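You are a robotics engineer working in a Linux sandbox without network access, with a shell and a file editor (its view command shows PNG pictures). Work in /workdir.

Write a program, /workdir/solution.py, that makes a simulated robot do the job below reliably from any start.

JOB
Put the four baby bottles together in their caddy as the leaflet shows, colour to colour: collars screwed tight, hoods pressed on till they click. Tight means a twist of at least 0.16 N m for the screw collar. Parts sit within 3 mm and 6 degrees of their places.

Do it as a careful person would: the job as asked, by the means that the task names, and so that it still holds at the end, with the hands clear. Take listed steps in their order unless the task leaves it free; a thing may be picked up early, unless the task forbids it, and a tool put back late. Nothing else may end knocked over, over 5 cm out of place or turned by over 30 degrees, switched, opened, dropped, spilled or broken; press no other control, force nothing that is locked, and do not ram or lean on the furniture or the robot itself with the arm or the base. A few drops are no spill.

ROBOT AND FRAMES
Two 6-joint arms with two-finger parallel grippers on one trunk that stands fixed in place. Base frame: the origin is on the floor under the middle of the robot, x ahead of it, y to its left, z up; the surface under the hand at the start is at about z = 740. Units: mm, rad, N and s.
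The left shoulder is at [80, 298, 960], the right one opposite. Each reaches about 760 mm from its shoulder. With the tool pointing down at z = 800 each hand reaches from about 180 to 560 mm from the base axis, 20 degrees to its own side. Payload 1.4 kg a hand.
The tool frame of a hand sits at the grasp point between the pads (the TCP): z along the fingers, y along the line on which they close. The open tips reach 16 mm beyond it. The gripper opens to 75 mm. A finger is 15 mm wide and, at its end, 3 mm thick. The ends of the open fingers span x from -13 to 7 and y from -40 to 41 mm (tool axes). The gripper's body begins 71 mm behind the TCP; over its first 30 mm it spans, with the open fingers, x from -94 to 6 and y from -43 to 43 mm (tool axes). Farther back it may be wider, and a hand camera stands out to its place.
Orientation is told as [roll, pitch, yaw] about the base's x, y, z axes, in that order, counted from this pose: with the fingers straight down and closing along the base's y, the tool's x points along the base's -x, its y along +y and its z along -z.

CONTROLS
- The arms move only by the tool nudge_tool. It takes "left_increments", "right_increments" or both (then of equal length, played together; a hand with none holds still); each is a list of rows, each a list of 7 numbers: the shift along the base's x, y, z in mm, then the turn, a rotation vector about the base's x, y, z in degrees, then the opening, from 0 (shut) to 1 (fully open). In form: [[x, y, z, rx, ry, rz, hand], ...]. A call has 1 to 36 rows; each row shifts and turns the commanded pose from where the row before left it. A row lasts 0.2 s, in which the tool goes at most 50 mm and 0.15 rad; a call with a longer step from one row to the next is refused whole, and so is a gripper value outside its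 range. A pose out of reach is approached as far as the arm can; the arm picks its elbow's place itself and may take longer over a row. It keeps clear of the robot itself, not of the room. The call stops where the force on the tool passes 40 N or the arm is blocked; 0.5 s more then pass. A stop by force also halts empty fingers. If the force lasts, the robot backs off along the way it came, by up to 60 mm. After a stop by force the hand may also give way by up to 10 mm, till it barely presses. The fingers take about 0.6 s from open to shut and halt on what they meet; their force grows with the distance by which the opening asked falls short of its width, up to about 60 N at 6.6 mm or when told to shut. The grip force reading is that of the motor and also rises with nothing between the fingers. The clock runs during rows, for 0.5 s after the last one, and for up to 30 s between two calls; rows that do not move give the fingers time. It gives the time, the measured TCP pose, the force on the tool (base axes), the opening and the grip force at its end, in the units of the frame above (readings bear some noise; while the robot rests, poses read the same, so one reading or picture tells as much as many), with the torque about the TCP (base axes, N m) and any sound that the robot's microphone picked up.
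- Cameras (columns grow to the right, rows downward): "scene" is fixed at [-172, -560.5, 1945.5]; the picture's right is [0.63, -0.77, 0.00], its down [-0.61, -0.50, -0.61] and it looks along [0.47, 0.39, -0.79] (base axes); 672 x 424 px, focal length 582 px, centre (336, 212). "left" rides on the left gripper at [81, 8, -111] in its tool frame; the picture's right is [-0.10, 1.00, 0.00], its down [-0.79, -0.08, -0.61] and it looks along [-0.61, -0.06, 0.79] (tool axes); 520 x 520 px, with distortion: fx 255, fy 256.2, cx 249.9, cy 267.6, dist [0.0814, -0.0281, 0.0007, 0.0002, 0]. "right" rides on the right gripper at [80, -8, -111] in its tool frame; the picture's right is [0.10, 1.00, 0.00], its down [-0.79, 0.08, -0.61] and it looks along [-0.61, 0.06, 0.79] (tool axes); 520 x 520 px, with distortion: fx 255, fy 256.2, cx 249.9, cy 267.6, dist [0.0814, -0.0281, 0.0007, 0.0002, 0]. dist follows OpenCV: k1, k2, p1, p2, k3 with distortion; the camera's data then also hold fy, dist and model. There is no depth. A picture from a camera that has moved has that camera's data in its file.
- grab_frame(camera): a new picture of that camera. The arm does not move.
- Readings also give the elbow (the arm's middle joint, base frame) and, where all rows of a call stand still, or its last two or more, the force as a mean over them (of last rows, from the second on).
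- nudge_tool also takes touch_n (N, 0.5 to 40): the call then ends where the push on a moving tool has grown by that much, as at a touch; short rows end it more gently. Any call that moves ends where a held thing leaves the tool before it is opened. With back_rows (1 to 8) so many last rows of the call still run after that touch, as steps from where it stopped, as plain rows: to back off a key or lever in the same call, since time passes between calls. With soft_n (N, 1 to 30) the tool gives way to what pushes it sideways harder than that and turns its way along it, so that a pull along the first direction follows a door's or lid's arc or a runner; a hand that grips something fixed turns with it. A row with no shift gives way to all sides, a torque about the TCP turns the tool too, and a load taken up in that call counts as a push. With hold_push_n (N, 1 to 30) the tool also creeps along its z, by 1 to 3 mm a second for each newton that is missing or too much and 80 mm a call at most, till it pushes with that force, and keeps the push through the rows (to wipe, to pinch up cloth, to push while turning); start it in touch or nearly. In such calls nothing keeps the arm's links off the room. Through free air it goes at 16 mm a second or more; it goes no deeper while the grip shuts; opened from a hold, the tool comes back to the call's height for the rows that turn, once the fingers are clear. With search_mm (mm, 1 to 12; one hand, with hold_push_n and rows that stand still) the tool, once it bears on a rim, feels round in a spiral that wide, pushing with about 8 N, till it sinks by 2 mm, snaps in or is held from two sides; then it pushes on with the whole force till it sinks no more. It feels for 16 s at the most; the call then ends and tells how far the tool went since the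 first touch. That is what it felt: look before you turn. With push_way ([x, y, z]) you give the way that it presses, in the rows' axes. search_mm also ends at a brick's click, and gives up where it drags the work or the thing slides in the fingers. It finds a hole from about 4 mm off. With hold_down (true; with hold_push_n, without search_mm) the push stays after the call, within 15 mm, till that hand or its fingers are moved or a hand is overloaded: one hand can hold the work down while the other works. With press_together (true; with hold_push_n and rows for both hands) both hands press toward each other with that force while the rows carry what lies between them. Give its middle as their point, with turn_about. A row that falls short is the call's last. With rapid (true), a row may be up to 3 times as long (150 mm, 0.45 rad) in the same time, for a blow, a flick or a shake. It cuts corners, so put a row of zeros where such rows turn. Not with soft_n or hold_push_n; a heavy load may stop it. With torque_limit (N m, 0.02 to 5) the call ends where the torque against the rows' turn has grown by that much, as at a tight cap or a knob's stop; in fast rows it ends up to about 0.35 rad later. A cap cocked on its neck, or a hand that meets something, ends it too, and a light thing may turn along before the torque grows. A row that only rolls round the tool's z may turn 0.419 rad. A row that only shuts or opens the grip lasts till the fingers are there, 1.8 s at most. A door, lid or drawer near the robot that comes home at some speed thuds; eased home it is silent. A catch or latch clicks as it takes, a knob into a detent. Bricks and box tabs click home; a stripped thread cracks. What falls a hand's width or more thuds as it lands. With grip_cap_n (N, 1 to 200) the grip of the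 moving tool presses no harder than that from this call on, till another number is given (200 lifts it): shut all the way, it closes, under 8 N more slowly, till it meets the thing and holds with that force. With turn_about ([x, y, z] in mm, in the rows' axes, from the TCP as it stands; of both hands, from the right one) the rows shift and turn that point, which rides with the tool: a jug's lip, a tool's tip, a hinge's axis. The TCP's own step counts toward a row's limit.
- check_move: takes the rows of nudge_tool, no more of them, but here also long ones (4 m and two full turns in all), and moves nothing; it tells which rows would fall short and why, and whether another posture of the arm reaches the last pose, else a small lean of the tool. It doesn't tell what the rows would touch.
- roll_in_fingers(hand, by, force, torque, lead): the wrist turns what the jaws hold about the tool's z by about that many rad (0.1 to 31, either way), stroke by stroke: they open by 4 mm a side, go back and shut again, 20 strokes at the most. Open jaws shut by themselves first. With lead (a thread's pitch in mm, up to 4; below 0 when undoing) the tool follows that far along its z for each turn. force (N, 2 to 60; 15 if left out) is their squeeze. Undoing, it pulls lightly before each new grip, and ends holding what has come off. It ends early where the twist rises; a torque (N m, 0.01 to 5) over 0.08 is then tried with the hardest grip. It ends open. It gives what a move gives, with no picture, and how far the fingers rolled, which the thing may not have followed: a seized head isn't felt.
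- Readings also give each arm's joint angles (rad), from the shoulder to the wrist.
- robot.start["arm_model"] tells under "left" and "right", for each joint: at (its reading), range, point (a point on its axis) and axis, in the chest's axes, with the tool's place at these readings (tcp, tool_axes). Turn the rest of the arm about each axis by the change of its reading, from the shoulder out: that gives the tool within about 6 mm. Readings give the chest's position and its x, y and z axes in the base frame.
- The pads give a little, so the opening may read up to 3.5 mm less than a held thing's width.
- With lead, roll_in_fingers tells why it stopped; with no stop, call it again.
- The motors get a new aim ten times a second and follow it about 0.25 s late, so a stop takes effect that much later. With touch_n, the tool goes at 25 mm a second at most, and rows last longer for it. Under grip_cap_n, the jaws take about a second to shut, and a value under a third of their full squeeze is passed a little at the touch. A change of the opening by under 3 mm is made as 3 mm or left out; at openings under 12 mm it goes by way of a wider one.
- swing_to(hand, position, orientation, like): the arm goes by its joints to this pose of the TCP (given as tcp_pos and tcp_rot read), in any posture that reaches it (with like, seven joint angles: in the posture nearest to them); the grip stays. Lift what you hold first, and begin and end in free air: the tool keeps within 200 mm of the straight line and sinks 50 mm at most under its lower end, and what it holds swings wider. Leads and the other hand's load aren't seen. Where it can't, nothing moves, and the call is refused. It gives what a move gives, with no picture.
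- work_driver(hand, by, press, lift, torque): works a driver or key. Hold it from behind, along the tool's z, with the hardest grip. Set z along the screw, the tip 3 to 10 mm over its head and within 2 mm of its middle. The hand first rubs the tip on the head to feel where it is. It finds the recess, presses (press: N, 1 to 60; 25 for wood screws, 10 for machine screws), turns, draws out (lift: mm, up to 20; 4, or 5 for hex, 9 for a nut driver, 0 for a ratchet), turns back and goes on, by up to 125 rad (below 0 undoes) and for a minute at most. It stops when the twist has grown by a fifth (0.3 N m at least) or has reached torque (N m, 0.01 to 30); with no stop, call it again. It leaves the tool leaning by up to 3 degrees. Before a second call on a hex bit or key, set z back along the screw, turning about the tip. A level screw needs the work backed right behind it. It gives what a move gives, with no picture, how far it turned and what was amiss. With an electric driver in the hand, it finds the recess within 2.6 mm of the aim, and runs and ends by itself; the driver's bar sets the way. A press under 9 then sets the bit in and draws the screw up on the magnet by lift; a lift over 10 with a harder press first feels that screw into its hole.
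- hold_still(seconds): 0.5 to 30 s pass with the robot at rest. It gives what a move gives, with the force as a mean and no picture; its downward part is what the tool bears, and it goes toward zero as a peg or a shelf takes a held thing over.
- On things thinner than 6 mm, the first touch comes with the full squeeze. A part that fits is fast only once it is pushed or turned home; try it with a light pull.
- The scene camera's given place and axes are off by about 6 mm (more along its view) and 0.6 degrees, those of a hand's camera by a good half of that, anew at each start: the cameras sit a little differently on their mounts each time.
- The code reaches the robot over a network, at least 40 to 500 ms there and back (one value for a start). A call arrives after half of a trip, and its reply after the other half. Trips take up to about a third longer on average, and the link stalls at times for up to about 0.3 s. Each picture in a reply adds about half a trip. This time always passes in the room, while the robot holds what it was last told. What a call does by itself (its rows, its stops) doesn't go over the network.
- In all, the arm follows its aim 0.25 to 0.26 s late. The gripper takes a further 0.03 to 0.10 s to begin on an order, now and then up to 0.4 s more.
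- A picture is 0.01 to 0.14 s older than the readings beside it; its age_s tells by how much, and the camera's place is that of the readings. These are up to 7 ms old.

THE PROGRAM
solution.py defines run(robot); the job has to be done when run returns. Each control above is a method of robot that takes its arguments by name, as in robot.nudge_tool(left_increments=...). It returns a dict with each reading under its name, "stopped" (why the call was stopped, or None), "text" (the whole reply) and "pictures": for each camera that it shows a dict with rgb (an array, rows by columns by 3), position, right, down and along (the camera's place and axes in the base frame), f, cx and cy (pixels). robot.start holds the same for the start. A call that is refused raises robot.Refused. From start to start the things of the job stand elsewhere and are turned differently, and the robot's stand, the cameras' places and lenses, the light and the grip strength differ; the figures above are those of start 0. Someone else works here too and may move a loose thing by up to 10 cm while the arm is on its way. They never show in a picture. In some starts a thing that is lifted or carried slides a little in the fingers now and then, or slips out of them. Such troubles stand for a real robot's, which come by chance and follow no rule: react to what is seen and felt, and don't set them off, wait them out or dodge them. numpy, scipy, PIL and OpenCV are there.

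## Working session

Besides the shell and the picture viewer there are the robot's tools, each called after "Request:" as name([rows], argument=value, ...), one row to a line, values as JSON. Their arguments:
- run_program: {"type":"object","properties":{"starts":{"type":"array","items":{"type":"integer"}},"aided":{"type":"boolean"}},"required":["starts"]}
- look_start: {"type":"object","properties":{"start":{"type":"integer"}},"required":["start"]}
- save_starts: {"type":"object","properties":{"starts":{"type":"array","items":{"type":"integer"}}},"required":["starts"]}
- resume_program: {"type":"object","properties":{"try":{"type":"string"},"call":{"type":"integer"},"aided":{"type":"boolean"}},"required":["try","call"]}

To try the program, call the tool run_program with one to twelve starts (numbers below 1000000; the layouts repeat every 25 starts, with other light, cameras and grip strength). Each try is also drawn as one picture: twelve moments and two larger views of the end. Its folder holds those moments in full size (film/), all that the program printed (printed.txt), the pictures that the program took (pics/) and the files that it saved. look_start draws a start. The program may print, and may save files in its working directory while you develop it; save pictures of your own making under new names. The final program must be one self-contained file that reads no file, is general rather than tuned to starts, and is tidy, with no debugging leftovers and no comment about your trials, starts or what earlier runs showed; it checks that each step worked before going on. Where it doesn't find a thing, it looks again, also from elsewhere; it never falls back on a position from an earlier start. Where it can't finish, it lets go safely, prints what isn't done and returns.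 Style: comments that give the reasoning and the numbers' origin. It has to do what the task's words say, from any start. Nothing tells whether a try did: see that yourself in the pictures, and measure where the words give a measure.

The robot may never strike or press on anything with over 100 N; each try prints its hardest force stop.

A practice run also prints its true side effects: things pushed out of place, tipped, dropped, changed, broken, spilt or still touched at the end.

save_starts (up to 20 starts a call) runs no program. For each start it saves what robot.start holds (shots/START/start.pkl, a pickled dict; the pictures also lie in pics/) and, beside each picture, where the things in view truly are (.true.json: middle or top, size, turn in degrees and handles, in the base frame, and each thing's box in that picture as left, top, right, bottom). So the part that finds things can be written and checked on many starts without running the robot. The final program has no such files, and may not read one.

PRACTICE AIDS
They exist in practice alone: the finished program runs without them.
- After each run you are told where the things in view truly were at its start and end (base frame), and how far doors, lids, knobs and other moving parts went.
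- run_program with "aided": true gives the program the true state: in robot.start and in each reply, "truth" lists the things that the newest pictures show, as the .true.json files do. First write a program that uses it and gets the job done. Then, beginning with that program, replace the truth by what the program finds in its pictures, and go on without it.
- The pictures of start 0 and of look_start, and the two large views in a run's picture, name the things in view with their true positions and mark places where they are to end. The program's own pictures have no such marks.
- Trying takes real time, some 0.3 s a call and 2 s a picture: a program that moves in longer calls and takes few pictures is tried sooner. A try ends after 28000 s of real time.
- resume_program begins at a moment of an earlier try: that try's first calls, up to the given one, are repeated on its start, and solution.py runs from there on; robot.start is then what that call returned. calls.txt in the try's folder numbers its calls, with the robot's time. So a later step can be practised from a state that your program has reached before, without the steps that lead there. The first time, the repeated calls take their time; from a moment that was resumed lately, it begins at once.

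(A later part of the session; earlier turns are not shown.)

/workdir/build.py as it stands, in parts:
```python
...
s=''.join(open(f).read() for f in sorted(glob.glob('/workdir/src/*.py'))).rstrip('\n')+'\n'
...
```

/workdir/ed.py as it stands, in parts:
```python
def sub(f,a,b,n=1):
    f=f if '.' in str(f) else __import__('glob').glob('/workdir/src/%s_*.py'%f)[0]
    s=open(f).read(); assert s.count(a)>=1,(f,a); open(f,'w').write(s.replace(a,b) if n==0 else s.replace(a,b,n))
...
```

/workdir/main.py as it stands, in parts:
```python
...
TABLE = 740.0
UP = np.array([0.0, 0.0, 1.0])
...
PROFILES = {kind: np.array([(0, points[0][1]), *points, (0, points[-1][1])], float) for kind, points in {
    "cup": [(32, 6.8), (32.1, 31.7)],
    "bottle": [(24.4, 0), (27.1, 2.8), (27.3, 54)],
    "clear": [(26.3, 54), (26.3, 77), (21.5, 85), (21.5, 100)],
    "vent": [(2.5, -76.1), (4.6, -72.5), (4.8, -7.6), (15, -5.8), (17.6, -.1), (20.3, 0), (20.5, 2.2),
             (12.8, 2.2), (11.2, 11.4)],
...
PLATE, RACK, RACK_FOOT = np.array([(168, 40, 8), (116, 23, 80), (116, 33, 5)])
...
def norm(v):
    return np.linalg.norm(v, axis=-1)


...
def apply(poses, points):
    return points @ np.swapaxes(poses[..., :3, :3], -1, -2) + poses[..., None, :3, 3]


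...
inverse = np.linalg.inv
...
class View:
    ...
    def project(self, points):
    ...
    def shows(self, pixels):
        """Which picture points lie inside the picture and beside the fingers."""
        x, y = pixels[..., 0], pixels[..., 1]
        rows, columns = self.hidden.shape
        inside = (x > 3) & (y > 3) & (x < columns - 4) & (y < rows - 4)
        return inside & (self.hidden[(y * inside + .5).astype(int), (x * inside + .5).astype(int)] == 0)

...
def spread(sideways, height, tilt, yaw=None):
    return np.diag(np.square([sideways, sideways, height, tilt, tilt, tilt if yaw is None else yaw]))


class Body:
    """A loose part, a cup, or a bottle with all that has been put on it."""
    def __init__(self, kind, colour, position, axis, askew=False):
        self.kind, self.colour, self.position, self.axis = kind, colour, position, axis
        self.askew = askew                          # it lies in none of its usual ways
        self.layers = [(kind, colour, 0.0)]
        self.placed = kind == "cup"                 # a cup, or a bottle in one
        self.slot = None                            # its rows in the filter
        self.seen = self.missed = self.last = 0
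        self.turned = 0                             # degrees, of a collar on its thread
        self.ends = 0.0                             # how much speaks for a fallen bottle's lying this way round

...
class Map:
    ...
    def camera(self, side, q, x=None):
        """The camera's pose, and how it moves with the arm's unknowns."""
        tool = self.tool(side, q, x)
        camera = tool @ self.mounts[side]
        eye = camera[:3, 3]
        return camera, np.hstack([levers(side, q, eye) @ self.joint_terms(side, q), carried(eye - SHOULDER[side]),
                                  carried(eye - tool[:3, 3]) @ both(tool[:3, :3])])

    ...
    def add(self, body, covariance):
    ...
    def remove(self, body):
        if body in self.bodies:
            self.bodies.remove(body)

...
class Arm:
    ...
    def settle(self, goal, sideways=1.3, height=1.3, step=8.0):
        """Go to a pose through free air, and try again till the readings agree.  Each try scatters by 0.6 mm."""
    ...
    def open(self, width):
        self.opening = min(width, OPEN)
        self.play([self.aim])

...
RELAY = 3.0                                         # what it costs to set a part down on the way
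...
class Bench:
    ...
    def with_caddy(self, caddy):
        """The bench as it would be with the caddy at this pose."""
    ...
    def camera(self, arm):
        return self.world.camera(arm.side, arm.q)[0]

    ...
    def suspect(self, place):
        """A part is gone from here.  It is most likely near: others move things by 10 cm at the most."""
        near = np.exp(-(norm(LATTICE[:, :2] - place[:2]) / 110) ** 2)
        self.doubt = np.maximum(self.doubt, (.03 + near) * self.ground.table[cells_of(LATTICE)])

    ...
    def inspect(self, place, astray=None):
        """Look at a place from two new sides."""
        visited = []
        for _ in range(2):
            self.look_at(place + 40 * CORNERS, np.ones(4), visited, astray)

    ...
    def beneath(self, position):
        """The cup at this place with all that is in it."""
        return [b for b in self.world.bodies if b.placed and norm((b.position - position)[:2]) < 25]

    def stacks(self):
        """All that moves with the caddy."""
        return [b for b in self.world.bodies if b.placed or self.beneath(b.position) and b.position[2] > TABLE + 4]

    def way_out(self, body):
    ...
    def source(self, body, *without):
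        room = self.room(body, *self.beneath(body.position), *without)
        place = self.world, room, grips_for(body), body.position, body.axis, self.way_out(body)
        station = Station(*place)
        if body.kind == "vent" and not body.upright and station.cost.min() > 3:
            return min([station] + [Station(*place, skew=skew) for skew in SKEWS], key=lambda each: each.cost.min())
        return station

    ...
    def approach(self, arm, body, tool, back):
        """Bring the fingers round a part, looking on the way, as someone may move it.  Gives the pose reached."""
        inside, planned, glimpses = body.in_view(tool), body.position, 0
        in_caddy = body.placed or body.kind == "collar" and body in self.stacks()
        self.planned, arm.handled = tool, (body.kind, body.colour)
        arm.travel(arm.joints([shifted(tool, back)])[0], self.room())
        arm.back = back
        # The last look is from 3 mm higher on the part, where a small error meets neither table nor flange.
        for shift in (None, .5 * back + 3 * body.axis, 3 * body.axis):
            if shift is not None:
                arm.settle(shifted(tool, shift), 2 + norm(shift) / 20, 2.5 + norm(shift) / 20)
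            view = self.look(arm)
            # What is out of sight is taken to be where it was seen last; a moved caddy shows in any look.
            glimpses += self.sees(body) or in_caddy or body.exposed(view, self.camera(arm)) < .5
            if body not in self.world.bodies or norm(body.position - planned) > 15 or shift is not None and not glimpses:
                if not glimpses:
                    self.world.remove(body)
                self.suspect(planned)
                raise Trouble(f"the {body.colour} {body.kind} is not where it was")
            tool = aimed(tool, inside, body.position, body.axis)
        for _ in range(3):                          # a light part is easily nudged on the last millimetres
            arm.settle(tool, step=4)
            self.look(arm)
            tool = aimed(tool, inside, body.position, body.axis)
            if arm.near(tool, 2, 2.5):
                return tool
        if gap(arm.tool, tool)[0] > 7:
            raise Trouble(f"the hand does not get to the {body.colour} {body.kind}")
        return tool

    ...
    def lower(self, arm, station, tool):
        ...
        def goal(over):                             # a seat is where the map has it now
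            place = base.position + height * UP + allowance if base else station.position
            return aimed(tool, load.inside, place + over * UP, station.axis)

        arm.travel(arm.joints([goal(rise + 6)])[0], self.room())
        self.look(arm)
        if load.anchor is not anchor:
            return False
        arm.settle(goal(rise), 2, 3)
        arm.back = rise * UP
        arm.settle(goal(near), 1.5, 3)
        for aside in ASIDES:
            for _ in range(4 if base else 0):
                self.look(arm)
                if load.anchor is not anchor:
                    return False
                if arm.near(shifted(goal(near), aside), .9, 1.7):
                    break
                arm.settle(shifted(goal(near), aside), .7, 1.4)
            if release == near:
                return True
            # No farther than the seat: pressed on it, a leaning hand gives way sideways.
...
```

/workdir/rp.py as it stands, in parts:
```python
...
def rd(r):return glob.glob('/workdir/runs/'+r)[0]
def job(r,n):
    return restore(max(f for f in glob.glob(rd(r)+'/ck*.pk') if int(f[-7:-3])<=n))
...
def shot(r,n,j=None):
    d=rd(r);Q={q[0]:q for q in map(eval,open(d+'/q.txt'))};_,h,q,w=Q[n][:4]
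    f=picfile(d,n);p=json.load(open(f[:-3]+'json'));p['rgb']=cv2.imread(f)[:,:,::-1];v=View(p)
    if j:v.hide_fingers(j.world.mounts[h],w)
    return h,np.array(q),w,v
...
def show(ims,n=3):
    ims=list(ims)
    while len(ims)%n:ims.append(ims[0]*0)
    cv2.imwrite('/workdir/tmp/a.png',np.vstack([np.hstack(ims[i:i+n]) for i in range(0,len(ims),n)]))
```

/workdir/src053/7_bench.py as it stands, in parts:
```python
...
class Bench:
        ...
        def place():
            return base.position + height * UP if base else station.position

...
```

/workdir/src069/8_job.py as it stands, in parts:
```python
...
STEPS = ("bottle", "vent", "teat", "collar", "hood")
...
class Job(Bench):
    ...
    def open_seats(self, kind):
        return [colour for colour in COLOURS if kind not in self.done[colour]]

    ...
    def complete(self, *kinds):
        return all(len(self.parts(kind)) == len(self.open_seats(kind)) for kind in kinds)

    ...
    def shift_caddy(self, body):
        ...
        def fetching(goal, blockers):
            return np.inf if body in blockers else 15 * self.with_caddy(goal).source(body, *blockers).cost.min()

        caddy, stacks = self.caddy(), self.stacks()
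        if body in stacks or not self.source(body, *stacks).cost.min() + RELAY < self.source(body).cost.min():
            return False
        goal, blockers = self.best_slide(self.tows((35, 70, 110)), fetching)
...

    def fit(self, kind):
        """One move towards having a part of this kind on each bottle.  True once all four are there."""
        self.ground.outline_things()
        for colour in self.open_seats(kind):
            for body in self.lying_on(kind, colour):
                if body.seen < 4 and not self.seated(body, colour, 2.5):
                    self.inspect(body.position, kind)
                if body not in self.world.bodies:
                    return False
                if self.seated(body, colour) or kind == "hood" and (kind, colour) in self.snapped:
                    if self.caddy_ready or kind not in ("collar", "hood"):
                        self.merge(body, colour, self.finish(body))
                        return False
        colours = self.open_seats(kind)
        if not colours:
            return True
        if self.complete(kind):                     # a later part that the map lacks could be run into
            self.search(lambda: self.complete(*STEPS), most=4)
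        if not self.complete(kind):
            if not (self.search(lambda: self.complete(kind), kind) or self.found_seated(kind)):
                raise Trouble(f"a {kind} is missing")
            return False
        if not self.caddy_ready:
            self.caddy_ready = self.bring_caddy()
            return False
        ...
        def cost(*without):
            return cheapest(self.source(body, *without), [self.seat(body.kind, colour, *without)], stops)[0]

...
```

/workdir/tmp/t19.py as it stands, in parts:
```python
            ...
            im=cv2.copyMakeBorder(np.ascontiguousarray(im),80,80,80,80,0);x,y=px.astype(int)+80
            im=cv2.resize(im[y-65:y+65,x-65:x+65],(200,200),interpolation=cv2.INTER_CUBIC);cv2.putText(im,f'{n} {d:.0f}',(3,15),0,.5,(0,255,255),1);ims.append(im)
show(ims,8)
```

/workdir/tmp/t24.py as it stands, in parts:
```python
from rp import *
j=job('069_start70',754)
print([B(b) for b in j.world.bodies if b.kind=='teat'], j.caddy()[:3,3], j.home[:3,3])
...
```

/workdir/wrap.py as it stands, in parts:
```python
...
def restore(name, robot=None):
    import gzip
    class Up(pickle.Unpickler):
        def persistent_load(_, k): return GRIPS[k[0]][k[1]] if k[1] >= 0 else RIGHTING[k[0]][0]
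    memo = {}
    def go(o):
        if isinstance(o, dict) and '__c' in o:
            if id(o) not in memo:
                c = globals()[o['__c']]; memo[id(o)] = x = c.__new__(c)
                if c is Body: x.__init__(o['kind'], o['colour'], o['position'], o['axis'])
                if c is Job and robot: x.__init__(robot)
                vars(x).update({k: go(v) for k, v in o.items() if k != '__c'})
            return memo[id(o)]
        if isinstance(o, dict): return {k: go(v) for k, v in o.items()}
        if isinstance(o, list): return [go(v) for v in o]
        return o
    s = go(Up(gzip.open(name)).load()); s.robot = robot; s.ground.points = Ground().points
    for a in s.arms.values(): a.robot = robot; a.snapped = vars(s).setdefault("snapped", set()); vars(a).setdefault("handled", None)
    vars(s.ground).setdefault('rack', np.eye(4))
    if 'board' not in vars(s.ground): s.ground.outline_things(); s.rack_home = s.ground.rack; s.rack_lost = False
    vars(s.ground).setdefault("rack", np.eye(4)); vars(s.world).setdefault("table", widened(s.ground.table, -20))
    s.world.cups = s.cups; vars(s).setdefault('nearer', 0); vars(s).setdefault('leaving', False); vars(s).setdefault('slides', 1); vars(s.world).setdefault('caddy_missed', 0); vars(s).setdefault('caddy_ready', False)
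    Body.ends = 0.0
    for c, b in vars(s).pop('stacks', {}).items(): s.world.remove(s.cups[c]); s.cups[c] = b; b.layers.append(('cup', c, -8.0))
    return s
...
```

```bash
cd /workdir; W=200 ./lg 069_start70 600 754 'TROUBLE|set_aside|caddy|STAND|approach|take|put' | cut -c1-150 | head -24; cat > tmp/t25.py <<'E'
from rp import *
r='069_start70';ims=[]
for n0,n1,P in ((600,660,(535,25,760)),(680,754,(486,26,760))):
    j=job(r,n1);out=[];P=np.array(P,float)
    for n,side,q,w in map(eval,open(rd(r)+'/q.txt')):
        if not n0<n<=n1: continue
        cam=j.world.camera(side,np.array(q))[0];own=apply(inverse(cam),P[None]);v=j.lenses[side];px=v.project(own)
        if own[0,2]>30 and v.shows(px)[0]: out.append((norm(own[0]),n,px[0]))
    for d,n,px in sorted(sorted(out,key=lambda x:x[0])[:12],key=lambda x:x[1]):
        h,q,w,v=shot(r,n,j)
        im=cv2.copyMakeBorder(np.ascontiguousarray(np.clip(v.image*1.3,0,255).astype(np.uint8)[:,:,::-1]),80,80,80,80,0);x,y=px.astype(int)+80
        im=cv2.resize(im[y-65:y+65,x-65:x+65],(200,200),interpolation=cv2.INTER_CUBIC);cv2.putText(im,f'{n} {d:.0f}',(3,15),0,.5,(0,255,255),1);ims.append(im)
show(ims,8)
E
./py tmp/t25.py
```

```text
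 602 1174 TROUBLE dropped
 624 1224 take grip 4.5 lean 42.0 open 52 cost 0.4 0.4 seat [482.3 -29.7 849.1] [0. 0. 1.]
 624 1224 approach right tan teat [697.3 -250.4 740.3] t1 s71 q [8. 126. 84. 37. 165. 10.]
 635 1241 put q [54. 52. 176. 22. 152. -5.] [482.3 -29.7 849.1] [0. 0. 1.]
 650 1264 slide_caddy [467.4 36.5] -112.0
 650 1264 approach right purple bottle [482.8 -113.7 748.] t0 s67 q [38. 52. 189. 18. 151. -8.]
 673 1301 find_caddy
 677 1307 caddy [452.4 31.5] -103.0 home [63.6 26.3]
 677 1307 set_aside tan teat [518.4 18.5 740.3] t0 s2
 677 1307 take grip 4.5 lean 12.0 open 52 cost 0.5 0.0 RELAY [325. 120. 739.5] [0. 0. 1.]
 678 1314 approach left tan teat [518.4 18.5 740.3] t0 s2 q [56. 127. 67. 99. 161. 33.]
 680 1319 TROUBLE the tan teat is not where it was
 717 1405 TROUBLE a teat is missing
 754 1496 == caddy [452.4 31.6] [445, 464, 482, 422]
 754 1496 set_aside tan teat [486.2 26.3 740.6] t0 s2
 754 1496 TROUBLE the tan teat is in the way and cannot be moved
 754 1496 == caddy [452.4 31.6] [445, 464, 482, 422]
 754 1496 set_aside tan teat [486.2 26.3 740.6] t0 s2
 754 1496 TROUBLE the tan teat is in the way and cannot be moved
 754 1496 == caddy [452.4 31.6] [445, 464, 482, 422]
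 754 1496 set_aside tan teat [486.2 26.3 740.6] t0 s2
 754 1496 TROUBLE the tan teat is in the way and cannot be moved
 754 1496 == caddy [452.4 31.6] [445, 464, 482, 422]
 754 1496 set_aside tan teat [486.2 26.3 740.6] t0 s2
```

View /workdir/tmp/a.png

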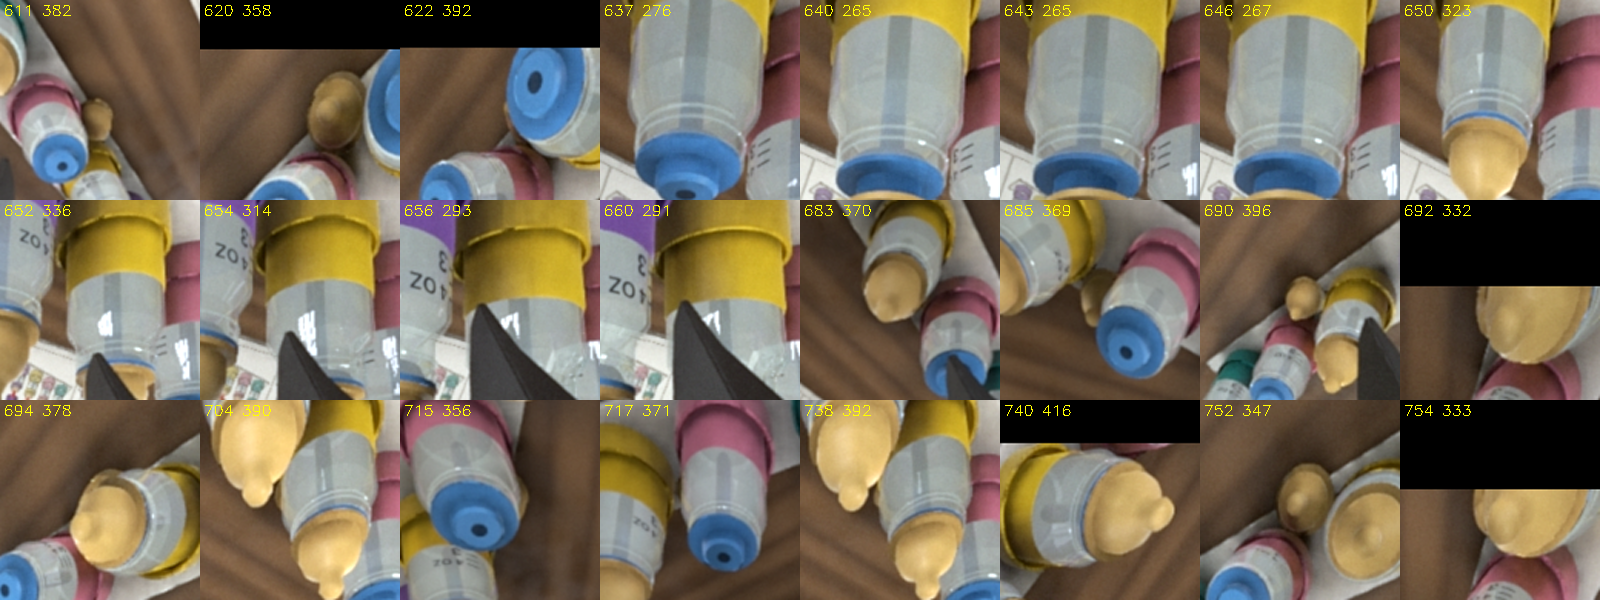

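```bash
cd /workdir; cat > tmp/e.py <<'E'
from ed import *
sub(7,'''        return [b for b in self.world.bodies if b.placed or self.beneath(b.position) and b.position[2] > TABLE + 4]
''','''        own = apply(inverse(self.caddy()), np.array([body.position for body in self.world.bodies]))
        return [body for body, place in zip(self.world.bodies, own) if body.placed or (abs(place[:2]) < PLATE[:2]).all()]
''')
sub(7,'''        in_caddy = body.placed or body.kind == "collar" and body in self.stacks()
''','''        in_caddy = body.placed or body.kind == "collar" and body.position[2] > TABLE + 4 and bool(self.beneath(planned))
''')
sub(8,'''            return np.inf if body in blockers else 15 * self.with_caddy(goal).source(body, *blockers).cost.min()

        caddy, stacks = self.caddy(), self.stacks()
        if body in stacks or not self.source(body, *stacks).cost.min() + RELAY < self.source(body).cost.min():
''','''            bench = self.with_caddy(goal)           # a part on the caddy's base rides along
            moved = bench.world.bodies[self.world.bodies.index(body)]
            return np.inf if body in blockers else 15 * bench.source(moved, *blockers).cost.min()

        caddy, stacks = self.caddy(), self.stacks()
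        if self.beneath(body.position) or not self.source(body, *stacks).cost.min() + RELAY < self.source(body).cost.min():
''')
sub(3,'''        self.turned = 0                             # degrees''','''        self.touched = 0                            # the picture after which something was last lowered on it
        self.turned = 0                             # degrees''')
sub(7,'''        arm.settle(goal(near), 1.5, 3)
''','''        arm.settle(goal(near), 1.5, 3)
        if base:
            base.touched = self.world.looks
''')
sub(8,'''    def fit(self, kind):
        """One move towards having a part of this kind on each bottle.  True once all four are there."""
''','''    def still_seated(self, colour):
        """A vent's tube can tip a bottle in its cup.  One that is not seen upright since then is a loose part again."""
        bottle = self.cups[colour]
        for _ in range(3):
            if bottle.last > bottle.touched or self.done[colour] not in (["bottle"], ["bottle", "vent"]):
                return True
            self.inspect(bottle.position + PROFILES["bottle"][-1, 1] * UP)
        self.world.remove(bottle)
        self.cups[colour] = self.world.add(Body("cup", colour, np.r_[bottle.position[:2], TABLE], UP), spread(3, .4, .004))
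        self.done[colour].clear()
        self.suspect(bottle.position)
        return False

    def fit(self, kind):
        """One move towards having a part of this kind on each bottle.  True once all four are there."""
        for earlier in STEPS[:STEPS.index(kind)]:
            if self.open_seats(earlier):
                self.fit(earlier)
                return False
''')
sub(8,'''        if self.complete(kind):                     # a later part''','''        if not all(map(self.still_seated, colours)):
            return False
        if self.complete(kind):                     # a later part''')
sub('wrap.py',"    Body.ends = 0.0\n","    Body.ends = 0.0; Body.touched = 0\n    if '069_start74' in name: s.cups['pink'].touched = s.world.looks\n")
E
./py tmp/e.py; ls runs/069_start70/ck06* runs/069_start74/ck06*; grep -n "def lying_on" -A16 src/8_job.py; python3 build.py resume=069_start70:650,069_start74:606 until=collar
```

```text
runs/069_start70/ck0604.pk
runs/069_start70/ck0624.pk
runs/069_start70/ck0650.pk
runs/069_start70/ck0681.pk
runs/069_start74/ck0606.pk
runs/069_start74/ck0610.pk
runs/069_start74/ck0636.pk
runs/069_start74/ck0642.pk
304:    def lying_on(self, kind, colour):
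305-        place = self.cups[colour].position + SEATS[kind].height * UP
306-        return [b for b in self.loose(kind) if norm(b.position - place) < 20]
307-
308-    def seated(self, body, colour, tilt=5):
309-        """Whether a part is on its seat.  Level and low enough, it is round or in the part below, which centres it.
310-
311-        A collar gets the benefit of the doubt: it hooks into its thread at once, so that the bottle
312-        would come up with it, and the press of the first stroke rights it anyway.
313-        """
314-        off = body.position - self.cups[colour].position - SEATS[body.kind].height * UP
315-        lowest, highest, tilt = (-8, 3.5, 2.5 * tilt) if body.kind == "collar" else (-3.5, 2.3, tilt)
316-        return norm(off[:2]) < 4.5 and lowest < off[2] < highest and body.axis[2] > np.cos(np.radians(tilt))
317-
318-    def found_seated(self, kind):
319-        """Try whether a missing part has fallen home, where it does not stand out from the colours round it."""
320-        for colour in self.open_seats(kind):
```

Request:
resume_program(try="069_start74", call=606, aided=true)

```text
start 74: the program ran to its end; ended at 1988 s after 299 calls; force stops 0; side effects: none; picture: runs/070_start74/film.png
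truly, at the start (base frame, mm): bottle caddy middle [582.0, 60.0, 756.0], turned -90.0 degrees; baby bottle middle [355.0, 279.0, 790.0], turned -166.0 degrees; vent tube middle [308.0, -314.0, 750.0], turned 70.0 degrees; teat middle [608.0, -435.0, 760.0], turned -90.0 degrees; baby bottle middle [452.0, 168.0, 790.0], turned -146.0 degrees; vent tube middle [495.0, -325.0, 794.0], turned -90.0 degrees; teat middle [482.0, -76.0, 760.0], turned -173.0 degrees; baby bottle middle [454.0, 274.0, 790.0], turned 6.0 degrees; vent tube middle [705.0, -52.0, 758.0], turned -90.0 degrees; teat middle [679.0, 122.0, 760.0], turned 94.0 degrees; baby bottle middle [631.0, 402.0, 790.0], turned -150.0 degrees; vent tube middle [674.0, -225.0, 753.0], turned 97.0 degrees; teat middle [402.0, -34.0, 760.0], turned 139.0 degrees; screw collar middle [492.0, -483.0, 749.0], turned -87.0 degrees; bottle hood middle [741.0, 433.0, 764.0], turned 95.0 degrees; screw collar middle [546.0, -163.0, 749.0], turned 75.0 degrees
truly, at the end (base frame, mm): bottle caddy middle [547.0, 74.0, 756.0], turned -109.0 degrees; baby bottle middle [587.0, 190.0, 798.0], turned 179.0 degrees; vent tube middle [560.0, 113.0, 816.0], turned -147.0 degrees; teat middle [533.0, 34.0, 870.0], turned -38.0 degrees; baby bottle middle [559.0, 113.0, 798.0], turned 166.0 degrees; vent tube middle [506.0, -42.0, 816.0], turned -60.0 degrees; teat middle [506.0, -42.0, 870.0], turned -171.0 degrees; baby bottle middle [534.0, 34.0, 798.0], turned -9.0 degrees; vent tube middle [533.0, 34.0, 816.0], turned 111.0 degrees; teat middle [587.0, 189.0, 870.0], turned 103.0 degrees; baby bottle middle [507.0, -42.0, 798.0], turned -177.0 degrees; vent tube middle [587.0, 189.0, 816.0], turned 95.0 degrees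; teat middle [559.0, 113.0, 870.0], turned 148.0 degrees; screw collar middle [492.0, -483.0, 749.0], turned -87.0 degrees; bottle hood middle [741.0, 433.0, 764.0], turned 95.0 degrees; screw collar middle [546.0, -163.0, 749.0], turned 75.0 degrees
END calls 905 clock 1987 real 338 wait 290
```

Request:
resume_program(try="069_start70", call=650, aided=true)

```text
start 70: the program ran to its end; ended at 2749 s after 588 calls; force stops 0; side effects: none; picture: runs/071_start70/film.png
truly, at the start (base frame, mm): bottle caddy middle [510.0, 30.0, 756.0], turned -78.0 degrees; baby bottle middle [275.0, 57.0, 790.0], turned 11.0 degrees; vent tube middle [361.0, -182.0, 753.0], turned -74.0 degrees; teat middle [676.0, -353.0, 760.0], turned 166.0 degrees; baby bottle middle [717.0, 361.0, 790.0], turned 33.0 degrees; vent tube middle [358.0, -120.0, 753.0], turned 140.0 degrees; teat middle [688.0, -261.0, 760.0], turned 162.0 degrees; baby bottle middle [451.0, 332.0, 790.0], turned -150.0 degrees; vent tube middle [417.0, -480.0, 753.0], turned 63.0 degrees; teat middle [594.0, -201.0, 760.0], turned 20.0 degrees; baby bottle middle [566.0, 426.0, 790.0], turned -40.0 degrees; vent tube middle [341.0, -259.0, 753.0], turned 72.0 degrees; teat middle [505.0, -207.0, 760.0], turned 160.0 degrees; screw collar middle [247.0, -228.0, 749.0], turned 87.0 degrees; bottle hood middle [429.0, 435.0, 764.0], turned 67.0 degrees; screw collar middle [280.0, -104.0, 749.0], turned -5.0 degrees
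truly, at the end (base frame, mm): bottle caddy middle [426.0, 44.0, 756.0], turned -111.0 degrees; baby bottle middle [470.0, 157.0, 798.0], turned 9.0 degrees; vent tube middle [413.0, 4.0, 816.0], turned 38.0 degrees; teat middle [459.0, 32.0, 768.0], turned 154.0 degrees; baby bottle middle [441.0, 80.0, 798.0], turned 6.0 degrees; vent tube middle [381.0, -71.0, 816.0], turned 54.0 degrees; teat middle [414.0, 4.0, 870.0], turned -173.0 degrees; baby bottle middle [412.0, 5.0, 798.0], turned 160.0 degrees; vent tube middle [470.0, 156.0, 816.0], turned 102.0 degrees; teat middle [582.0, 30.0, 760.0], turned -2.0 degrees; baby bottle middle [381.0, -70.0, 798.0], turned -107.0 degrees; vent tube middle [440.0, 79.0, 816.0], turned 46.0 degrees; teat middle [382.0, -71.0, 870.0], turned -137.0 degrees; screw collar middle [247.0, -228.0, 749.0], turned 87.0 degrees; bottle hood middle [429.0, 435.0, 764.0], turned 67.0 degrees; screw collar middle [280.0, -104.0, 749.0], turned -5.0 degrees
Trying again: the caddy was not found again.
Trying again: the tan teat is not where it was.
Trying again: a bottle is missing.
Trying again: the caddy is not where it was.
Trying again: the caddy was not found again.
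Trying again: a bottle is missing.
Trying again: a bottle is missing.
Trying again: a bottle is missing.
Trying again: the caddy is not where it was.
Trying again: the caddy was not found again.
Trying again: a bottle is missing.
Trying again: the caddy is not where it was.
Trying again: the caddy was not found again.
Trying again: a bottle is missing.
Trying again: a bottle is missing.
Trying again: the caddy is not where it was.
Trying again: the caddy was not found again.
Trying again: a bottle is missing.
Trying again: a bottle is missing.
Trying again: a bottle is missing.
Giving up: too many tries went wrong.
Not done on the teal bottle: collar, hood.
Not done on the pink bottle: bottle, vent, teat, collar, hood.
Not done on the yellow bottle: collar, hood.
Not done on the purple bottle: collar, hood.
END calls 1238 clock 2749 real 836 wait 521
```

```bash
cd /workdir; W=200 ./lg 071_start70 650 800 '' | grep -v 'settle\|follow\|line\|search\|== fit' | cut -c1-180 | head -64
```

```text
 650 1264 slide_caddy [456.7 44.] -124.0
 650 1264 approach right purple bottle [482.8 -113.7 748.] t0 s67 q [38. 52. 189. 18. 151. -8.]
 652 1287 look r n4 | +purple bottle [482.8 -113.7 748.] t0 s68 T [-8.8 -7.3 -0.] tilt 0
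 654 1290 look r n4 | +purple bottle [482.8 -113.7 748.1] t0 s69 T [-8.8 -7.3 -0.1] tilt 0
 656 1293 look r n4 | +purple bottle [482.9 -113.7 748.] t0 s70 T [-8.9 -7.3 -0.] tilt 0
 658 1295 look r n4 | +purple bottle [482.9 -113.7 748.] t0 s71 T [-8.9 -7.3 -0.] tilt 0
 659 1297 shut 51.5 54.7
 671 1310 haul off [-0.6 -2.6 0.] lag [-35. 15.2 -11.7]
 674 1314 find_caddy
 676 1317 look r n5 | -teal bottle [516.3 148.6 748.] t0 s63 T [-46.3 8.4 -0.] tilt 0 | +purple bottle [388.6 -62.8 748.] t0 s72 T [-7.6 -7.2 -0.] tilt 0
 678 1320 look r n2 | -teal bottle [516.2 148.3 748.] t0 s63 T [-46.2 8.7 -0.] tilt 0 | +purple bottle [388.5 -63.2 748.1] t0 s73 T [-7.5 -6.8 -0.1] tilt 0
 680 1324 look r n3 | -teal bottle [516. 148.1 748.] t0 s63 T [-46. 8.9 -0.] tilt 0 | +purple bottle [388.3 -63.4 748.1] t0 s74 T [-7.3 -6.6 -0.1] tilt 0
 682 1327 look r n6 | -teal bottle [515.9 148. 748.] t0 s63 T [-45.9 9. -0.] tilt 0 | +purple bottle [388.2 -63.5 748.1] t0 s75 T [-7.2 -6.5 -0.1] tilt 0
 685 1336 look l n2 | -teal bottle [515.9 148. 748.] t0 s63 T [-45.9 9. -0.] tilt 0 | +purple bottle [388.2 -63.4 748.1] t0 s76 T [-7.2 -6.6 -0.1] tilt 0
 687 1339 look l n5 | -teal bottle [516.1 148. 748.] t0 s63 T [-46.1 9. -0.] tilt 0 | +purple bottle [388.2 -63.4 748.1] t0 s77 T [-7.2 -6.6 -0.1] tilt 0
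 689 1342 look l n5 | -teal bottle [516.3 147.9 748.] t0 s63 T [-46.3 9.1 -0.] tilt 0 | +purple bottle [388.3 -63.3 748.1] t0 s78 T [-7.3 -6.7 -0.1] tilt 0
 691 1346 look l n4 | -teal bottle [516.6 147.7 748.] t0 s63 T [-46.6 9.3 -0.] tilt 0 | +purple bottle [388.4 -63.3 748.1] t0 s79 T [-7.4 -6.7 -0.1] tilt 0
 691 1346 TROUBLE the caddy was not found again
 691 1346 take grip 26 lean 36.0 open 34 cost 1.0 0.2 RELAY [295. 120. 739.5] [0. 0. 1.]
 692 1355 approach right tan teat [485.3 32.7 740.3] t0 s2 q [52. 116. 85. 101. 98. -120.]
 694 1361 look r n2 | -tan teat [485.2 32.5 740.3] t0 s2 T [-26.2 -0.5 7.7] tilt 0
 696 1364 look r n2 | -tan teat [485.3 32.3 740.3] t0 s2 T [-26.3 -0.3 7.7] tilt 0
 696 1364 TROUBLE the tan teat is not where it was
 699 1370 look r n7
 701 1374 look r n5
 703 1378 look r n7
 703 1378 take grip 4.5 lean 12.0 open 52 cost 0.0 0.0 seat [473.2 76.2 849.1] [0. 0. 1.]
 704 1387 approach left tan teat [476.3 164. 850.5] t0 s2a q [33. 64. 139. 89. 152. -3.]
 706 1391 look l n3 | +tan teat [475.9 163.5 850.9] t0 s3a T [-4.9 -6.5 -0.9] tilt 0
 708 1394 look l n2 | -tan teat [475.8 163.3 851.1] t0 s3a T [-4.8 -6.3 -1.1] tilt 0
 710 1397 look l n2 | -tan teat [475.8 163.2 851.2] t0 s3a T [-4.8 -6.2 -1.2] tilt 0
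 712 1400 look l n2 | -tan teat [475.8 163.2 851.2] t0 s3a T [-4.8 -6.2 -1.2] tilt 0
 713 1403 shut 31.7 9.6
 715 1405 look l n2 load ok in [4.9 0. 23.1] a-13.3 w32.0 at [475. 163.1 870.2] T [-4. -8.1 0.8] tilt 0 0.95/55 | Xtan teat [475.8 163.2 851.2] t0 s3a T [-4.8 -8.2 19.8] tilt 0
 715 1405 put q [51. 75. 120. 95. 154. 2.] [473.2 76.2 849.1] [0. 0. 1.]
 717 1408 look l n3 sig [3.8 3. 0.4] load ok in [4.9 0. 23.1] a-13.1 w32.0 at [471.9 76. 878.8] T [-4.9 -6.3 1.2] tilt 2 0.95/55 1.00/58 | -pink bottle [473.2 76.3 747.6] t0 s80 T 
 720 1413 look l n3 sig [3.8 3. 0.4] load ok in [5. 0. 23.] a-14.4 w32.0 at [471.8 77. 860.7] T [-4.8 -7.3 1.3] tilt 2 1.00/58 0.89/50 | -pink bottle [473.2 76.3 747.6] t0 s80 T [-
 724 1420 look l n3 sig [3.8 3. 0.3] load ok in [5. -0. 23.] a-14.3 w32.0 at [471.2 76.4 860.8] T [-5.1 -7. 1.2] tilt 1 0.89/50 0.98/55 | -pink bottle [473.2 76.2 747.6] t0 s80 T [
 726 1423 look l n3 sig [3.8 3. 0.3] load ok in [4.9 -0. 23.] a-14.2 w32.0 at [472. 77.9 860.6] T [-5. -7.6 1.4] tilt 1 0.98/55 0.98/55 | -pink bottle [473.2 76.2 747.6] t0 s80 T [
 728 1425 look l n3 sig [3.8 3. 0.3] load ok in [5. 0. 23.] a-14.1 w32.0 at [472.1 76.5 861.] T [-5. -7.1 2.] tilt 1 0.98/55 0.96/54 | -pink bottle [473.2 76.2 747.6] t0 s80 T [-32
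 732 1430 look l n4 | -pink bottle [473.3 76.2 747.6] t0 s80 T [-32.3 3.8 0.4] tilt 0 | Xtan teat [471.7 76.7 849.1] t0 s1 T [-57.7 -72.7 0.9] tilt 0
 732 1430 inspect [473.3 76.2 801.6]
 734 1433 look l n4 | -pink bottle [473.4 76.2 747.6] t0 s80 T [-32.4 3.8 0.4] tilt 0 | Xtan teat [471.7 76.7 849.1] t0 s1 T [-57.7 -72.7 0.9] tilt 0
 736 1438 look l n4 | -pink bottle [473.5 76.2 747.6] t0 s80 T [-32.5 3.8 0.4] tilt 0 | Xtan teat [471.7 76.7 849.1] t0 s1 T [-57.7 -72.7 0.9] tilt 0
 736 1438 inspect [473.5 76.2 801.6]
 738 1441 look l n5 | -pink bottle [473.6 76.2 747.6] t0 s80 T [-32.6 3.8 0.4] tilt 0 | Xtan teat [471.7 76.7 849.1] t0 s1 T [-57.7 -72.7 0.9] tilt 0
 740 1444 look l n7 | -pink bottle [473.7 76.2 747.6] t0 s80 T [-32.7 3.8 0.4] tilt 0 | Xtan teat [471.7 76.7 849.1] t0 s1 T [-57.7 -72.7 0.9] tilt 0
 740 1444 inspect [473.7 76.2 801.6]
 742 1447 look l n5 | -pink bottle [473.7 76.1 747.6] t0 s80 T [-32.7 3.9 0.4] tilt 0 | Xtan teat [471.7 76.7 849.1] t0 s1 T [-57.7 -72.7 0.9] tilt 0
 744 1450 look l n5 | -pink bottle [473.6 76.1 747.6] t0 s80 T [-32.6 3.9 0.4] tilt 0 | Xtan teat [471.7 76.7 849.1] t0 s1 T [-57.7 -72.7 0.9] tilt 0
 746 1454 look l n5
 748 1458 look l n9
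 750 1464 look l n5
 752 1469 look l n3
 754 1472 look l n8
 757 1485 look r n7
 759 1490 look r n7
 761 1494 look r n10
 763 1498 look r n7
 765 1502 look r n8
 768 1514 look l n2
 770 1519 look l n6
 772 1525 look l n5
 774 1531 look l n2
```

```bash
cd /workdir && wc -l src/*.py && grep -n "def find_caddy" -A75 src/*.py | head -140
```

```text
   221 src/1_base.py
   402 src/2_vision.py
   519 src/3_map.py
   215 src/4_room.py
   227 src/5_arm.py
   239 src/6_plan.py
   480 src/7_bench.py
   613 src/8_job.py
  2916 total
src/7_bench.py:185:    def find_caddy(self):
src/7_bench.py-186-        """Find the caddy after a move: the place where its colours fit best is tried, till each cup was seen."""
src/7_bench.py-187-        cups, visited, since = list(self.cups.values()), [], self.world.looks
src/7_bench.py-188-        places = self.caddy() @ CADDY_MOVES
src/7_bench.py-189-        stacks = self.stacks()
src/7_bench.py-190-        for _ in range(8):
src/7_bench.py-191-            points = apply(self.caddy(), np.array([(x, y, 60) for x in range(-200, 201, 50) for y in (-60, 0, 60)], float))
src/7_bench.py-192-            arm, view, _ = self.look_at(points, np.ones(len(points)), visited)
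src/7_bench.py-193-            if sum(map(self.sees, cups)) < 2:
src/7_bench.py-194-                motions, fit = places @ inverse(self.caddy()), 0
src/7_bench.py-195-                for cup in cups:
src/7_bench.py-196-                    layers = [layer for layer in cup.layers if layer[1] == cup.colour]
src/7_bench.py-197-                    points = np.vstack(list(rings_of(layers, cup.position, cup.axis, 5))[:len(layers)]).reshape(-1, 3)
src/7_bench.py-198-                    pixels = view.project(apply(inverse(self.camera(arm)) @ motions, points))
src/7_bench.py-199-                    fit += view.coloured(cup.colour, pixels, .3).mean(1)    # out of sight: neither for nor against
src/7_bench.py-200-                self.world.move(stacks, motions[fit.argmax()], spread(6, 0, 0, .05))
src/7_bench.py-201-                for body in [b for b in self.world.bodies if b not in stacks and self.beneath(b.position)]:
src/7_bench.py-202-                    self.world.remove(body)         # it was a moved cup, taken for something else
src/7_bench.py-203-                self.look(arm)
src/7_bench.py-204-                since = self.world.looks - 1
src/7_bench.py-205-            if all(cup.last > since for cup in cups):
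src/7_bench.py-206-                footprint(plate_of(self.caddy()), self.ground.plates)
src/7_bench.py-207-                self.caddy_ready = False
src/7_bench.py-208-                return
src/7_bench.py-209-        raise Trouble("the caddy was not found again")
src/7_bench.py-210-
src/7_bench.py-211-    def find_rack(self):
src/7_bench.py-212-        """Outline the rack anew, from many sides."""
src/7_bench.py-213-        points, visited = np.vstack([apply(self.ground.rack, rim_of(RACK_FOOT + (out, out, 0))) for out in (10, 70)]), []
src/7_bench.py-214-        self.ground.forget_rack()
src/7_bench.py-215-        weights = np.ones(len(points))
src/7_bench.py-216-        for _ in range(6):
src/7_bench.py-217-            weights[self.look_at(points, weights, visited)[2]] *= .3
src/7_bench.py-218-        self.ground.outline_things()
src/7_bench.py-219-        self.rack_lost = False
src/7_bench.py-220-
src/7_bench.py-221-    def loose(self, kind, colour=None):
src/7_bench.py-222-        """The parts of a kind that are not yet in place and were seen twice, the latest first."""
src/7_bench.py-223-        bodies = [b for b in self.world.bodies if b.kind == kind and colour in (None, b.colour) and b.seen >= 2
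src/7_bench.py-224-                  and (kind == "cup" or not b.placed)]
src/7_bench.py-225-        return sorted(bodies, key=lambda body: -body.last)
src/7_bench.py-226-
src/7_bench.py-227-    # ---- planning
src/7_bench.py-228-
src/7_bench.py-229-    def beneath(self, position):
src/7_bench.py-230-        """The cup at this place with all that is in it."""
src/7_bench.py-231-        return [b for b in self.world.bodies if b.placed and norm((b.position - position)[:2]) < 25]
src/7_bench.py-232-
src/7_bench.py-233-    def stacks(self):
src/7_bench.py-234-        """All that moves with the caddy."""
src/7_bench.py-235-        own = apply(inverse(self.caddy()), np.array([body.position for body in self.world.bodies]))
src/7_bench.py-236-        return [body for body, place in zip(self.world.bodies, own) if body.placed or (abs(place[:2]) < PLATE[:2]).all()]
src/7_bench.py-237-
src/7_bench.py-238-    def way_out(self, body):
src/7_bench.py-239-        """The shifts that get a part free of what it lies in or under."""
src/7_bench.py-240-        if self.beneath(body.position):
src/7_bench.py-241-            return [SEATS[body.kind].rise * UP]
src/7_bench.py-242-        if body.kind == "vent" and body.upright:    # it hangs in the rack, or leans on it
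src/7_bench.py-243-            return [45 * body.axis, 90 * body.axis]
src/7_bench.py-244-        points, away = body.points(), unit(self.ground.off_rack(body.position[None])[0])
src/7_bench.py-245-        out = next((out for out in range(0, 80, 5) if norm(self.ground.off_rack(points + out * away)).min() > 6), 0)
src/7_bench.py-246-        return [out * away + 4 * UP, out * away + 20 * UP] if out else [20 * UP]
src/7_bench.py-247-
src/7_bench.py-248-    def source(self, body, *without):
src/7_bench.py-249-        room = self.room(body, *self.beneath(body.position), *without)
src/7_bench.py-250-        place = self.world, room, grips_for(body), body.position, body.axis, self.way_out(body)
src/7_bench.py-251-        station = Station(*place)
src/7_bench.py-252-        if body.kind == "vent" and not body.upright and station.cost.min() > 3:
src/7_bench.py-253-            return min([station] + [Station(*place, skew=skew) for skew in SKEWS], key=lambda each: each.cost.min())
src/7_bench.py-254-        return station
src/7_bench.py-255-
src/7_bench.py-256-    def stops(self, body, barred=None, tilts=None, count=18):
src/7_bench.py-257-        """Free places on the table where this part could be set down as it lies, or at these tilts; if tilted, in 8 ways."""
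src/7_bench.py-258-        room = self.room(body)
src/7_bench.py-259-        free = distance_to((room.heights > 0) | widened(~self.ground.table, 25) | (False if barred is None else barred))
src/7_bench.py-260-        places = [(x, y, TABLE) for x in range(250, 640, 15) for y in range(-570, 571, 15)]
```

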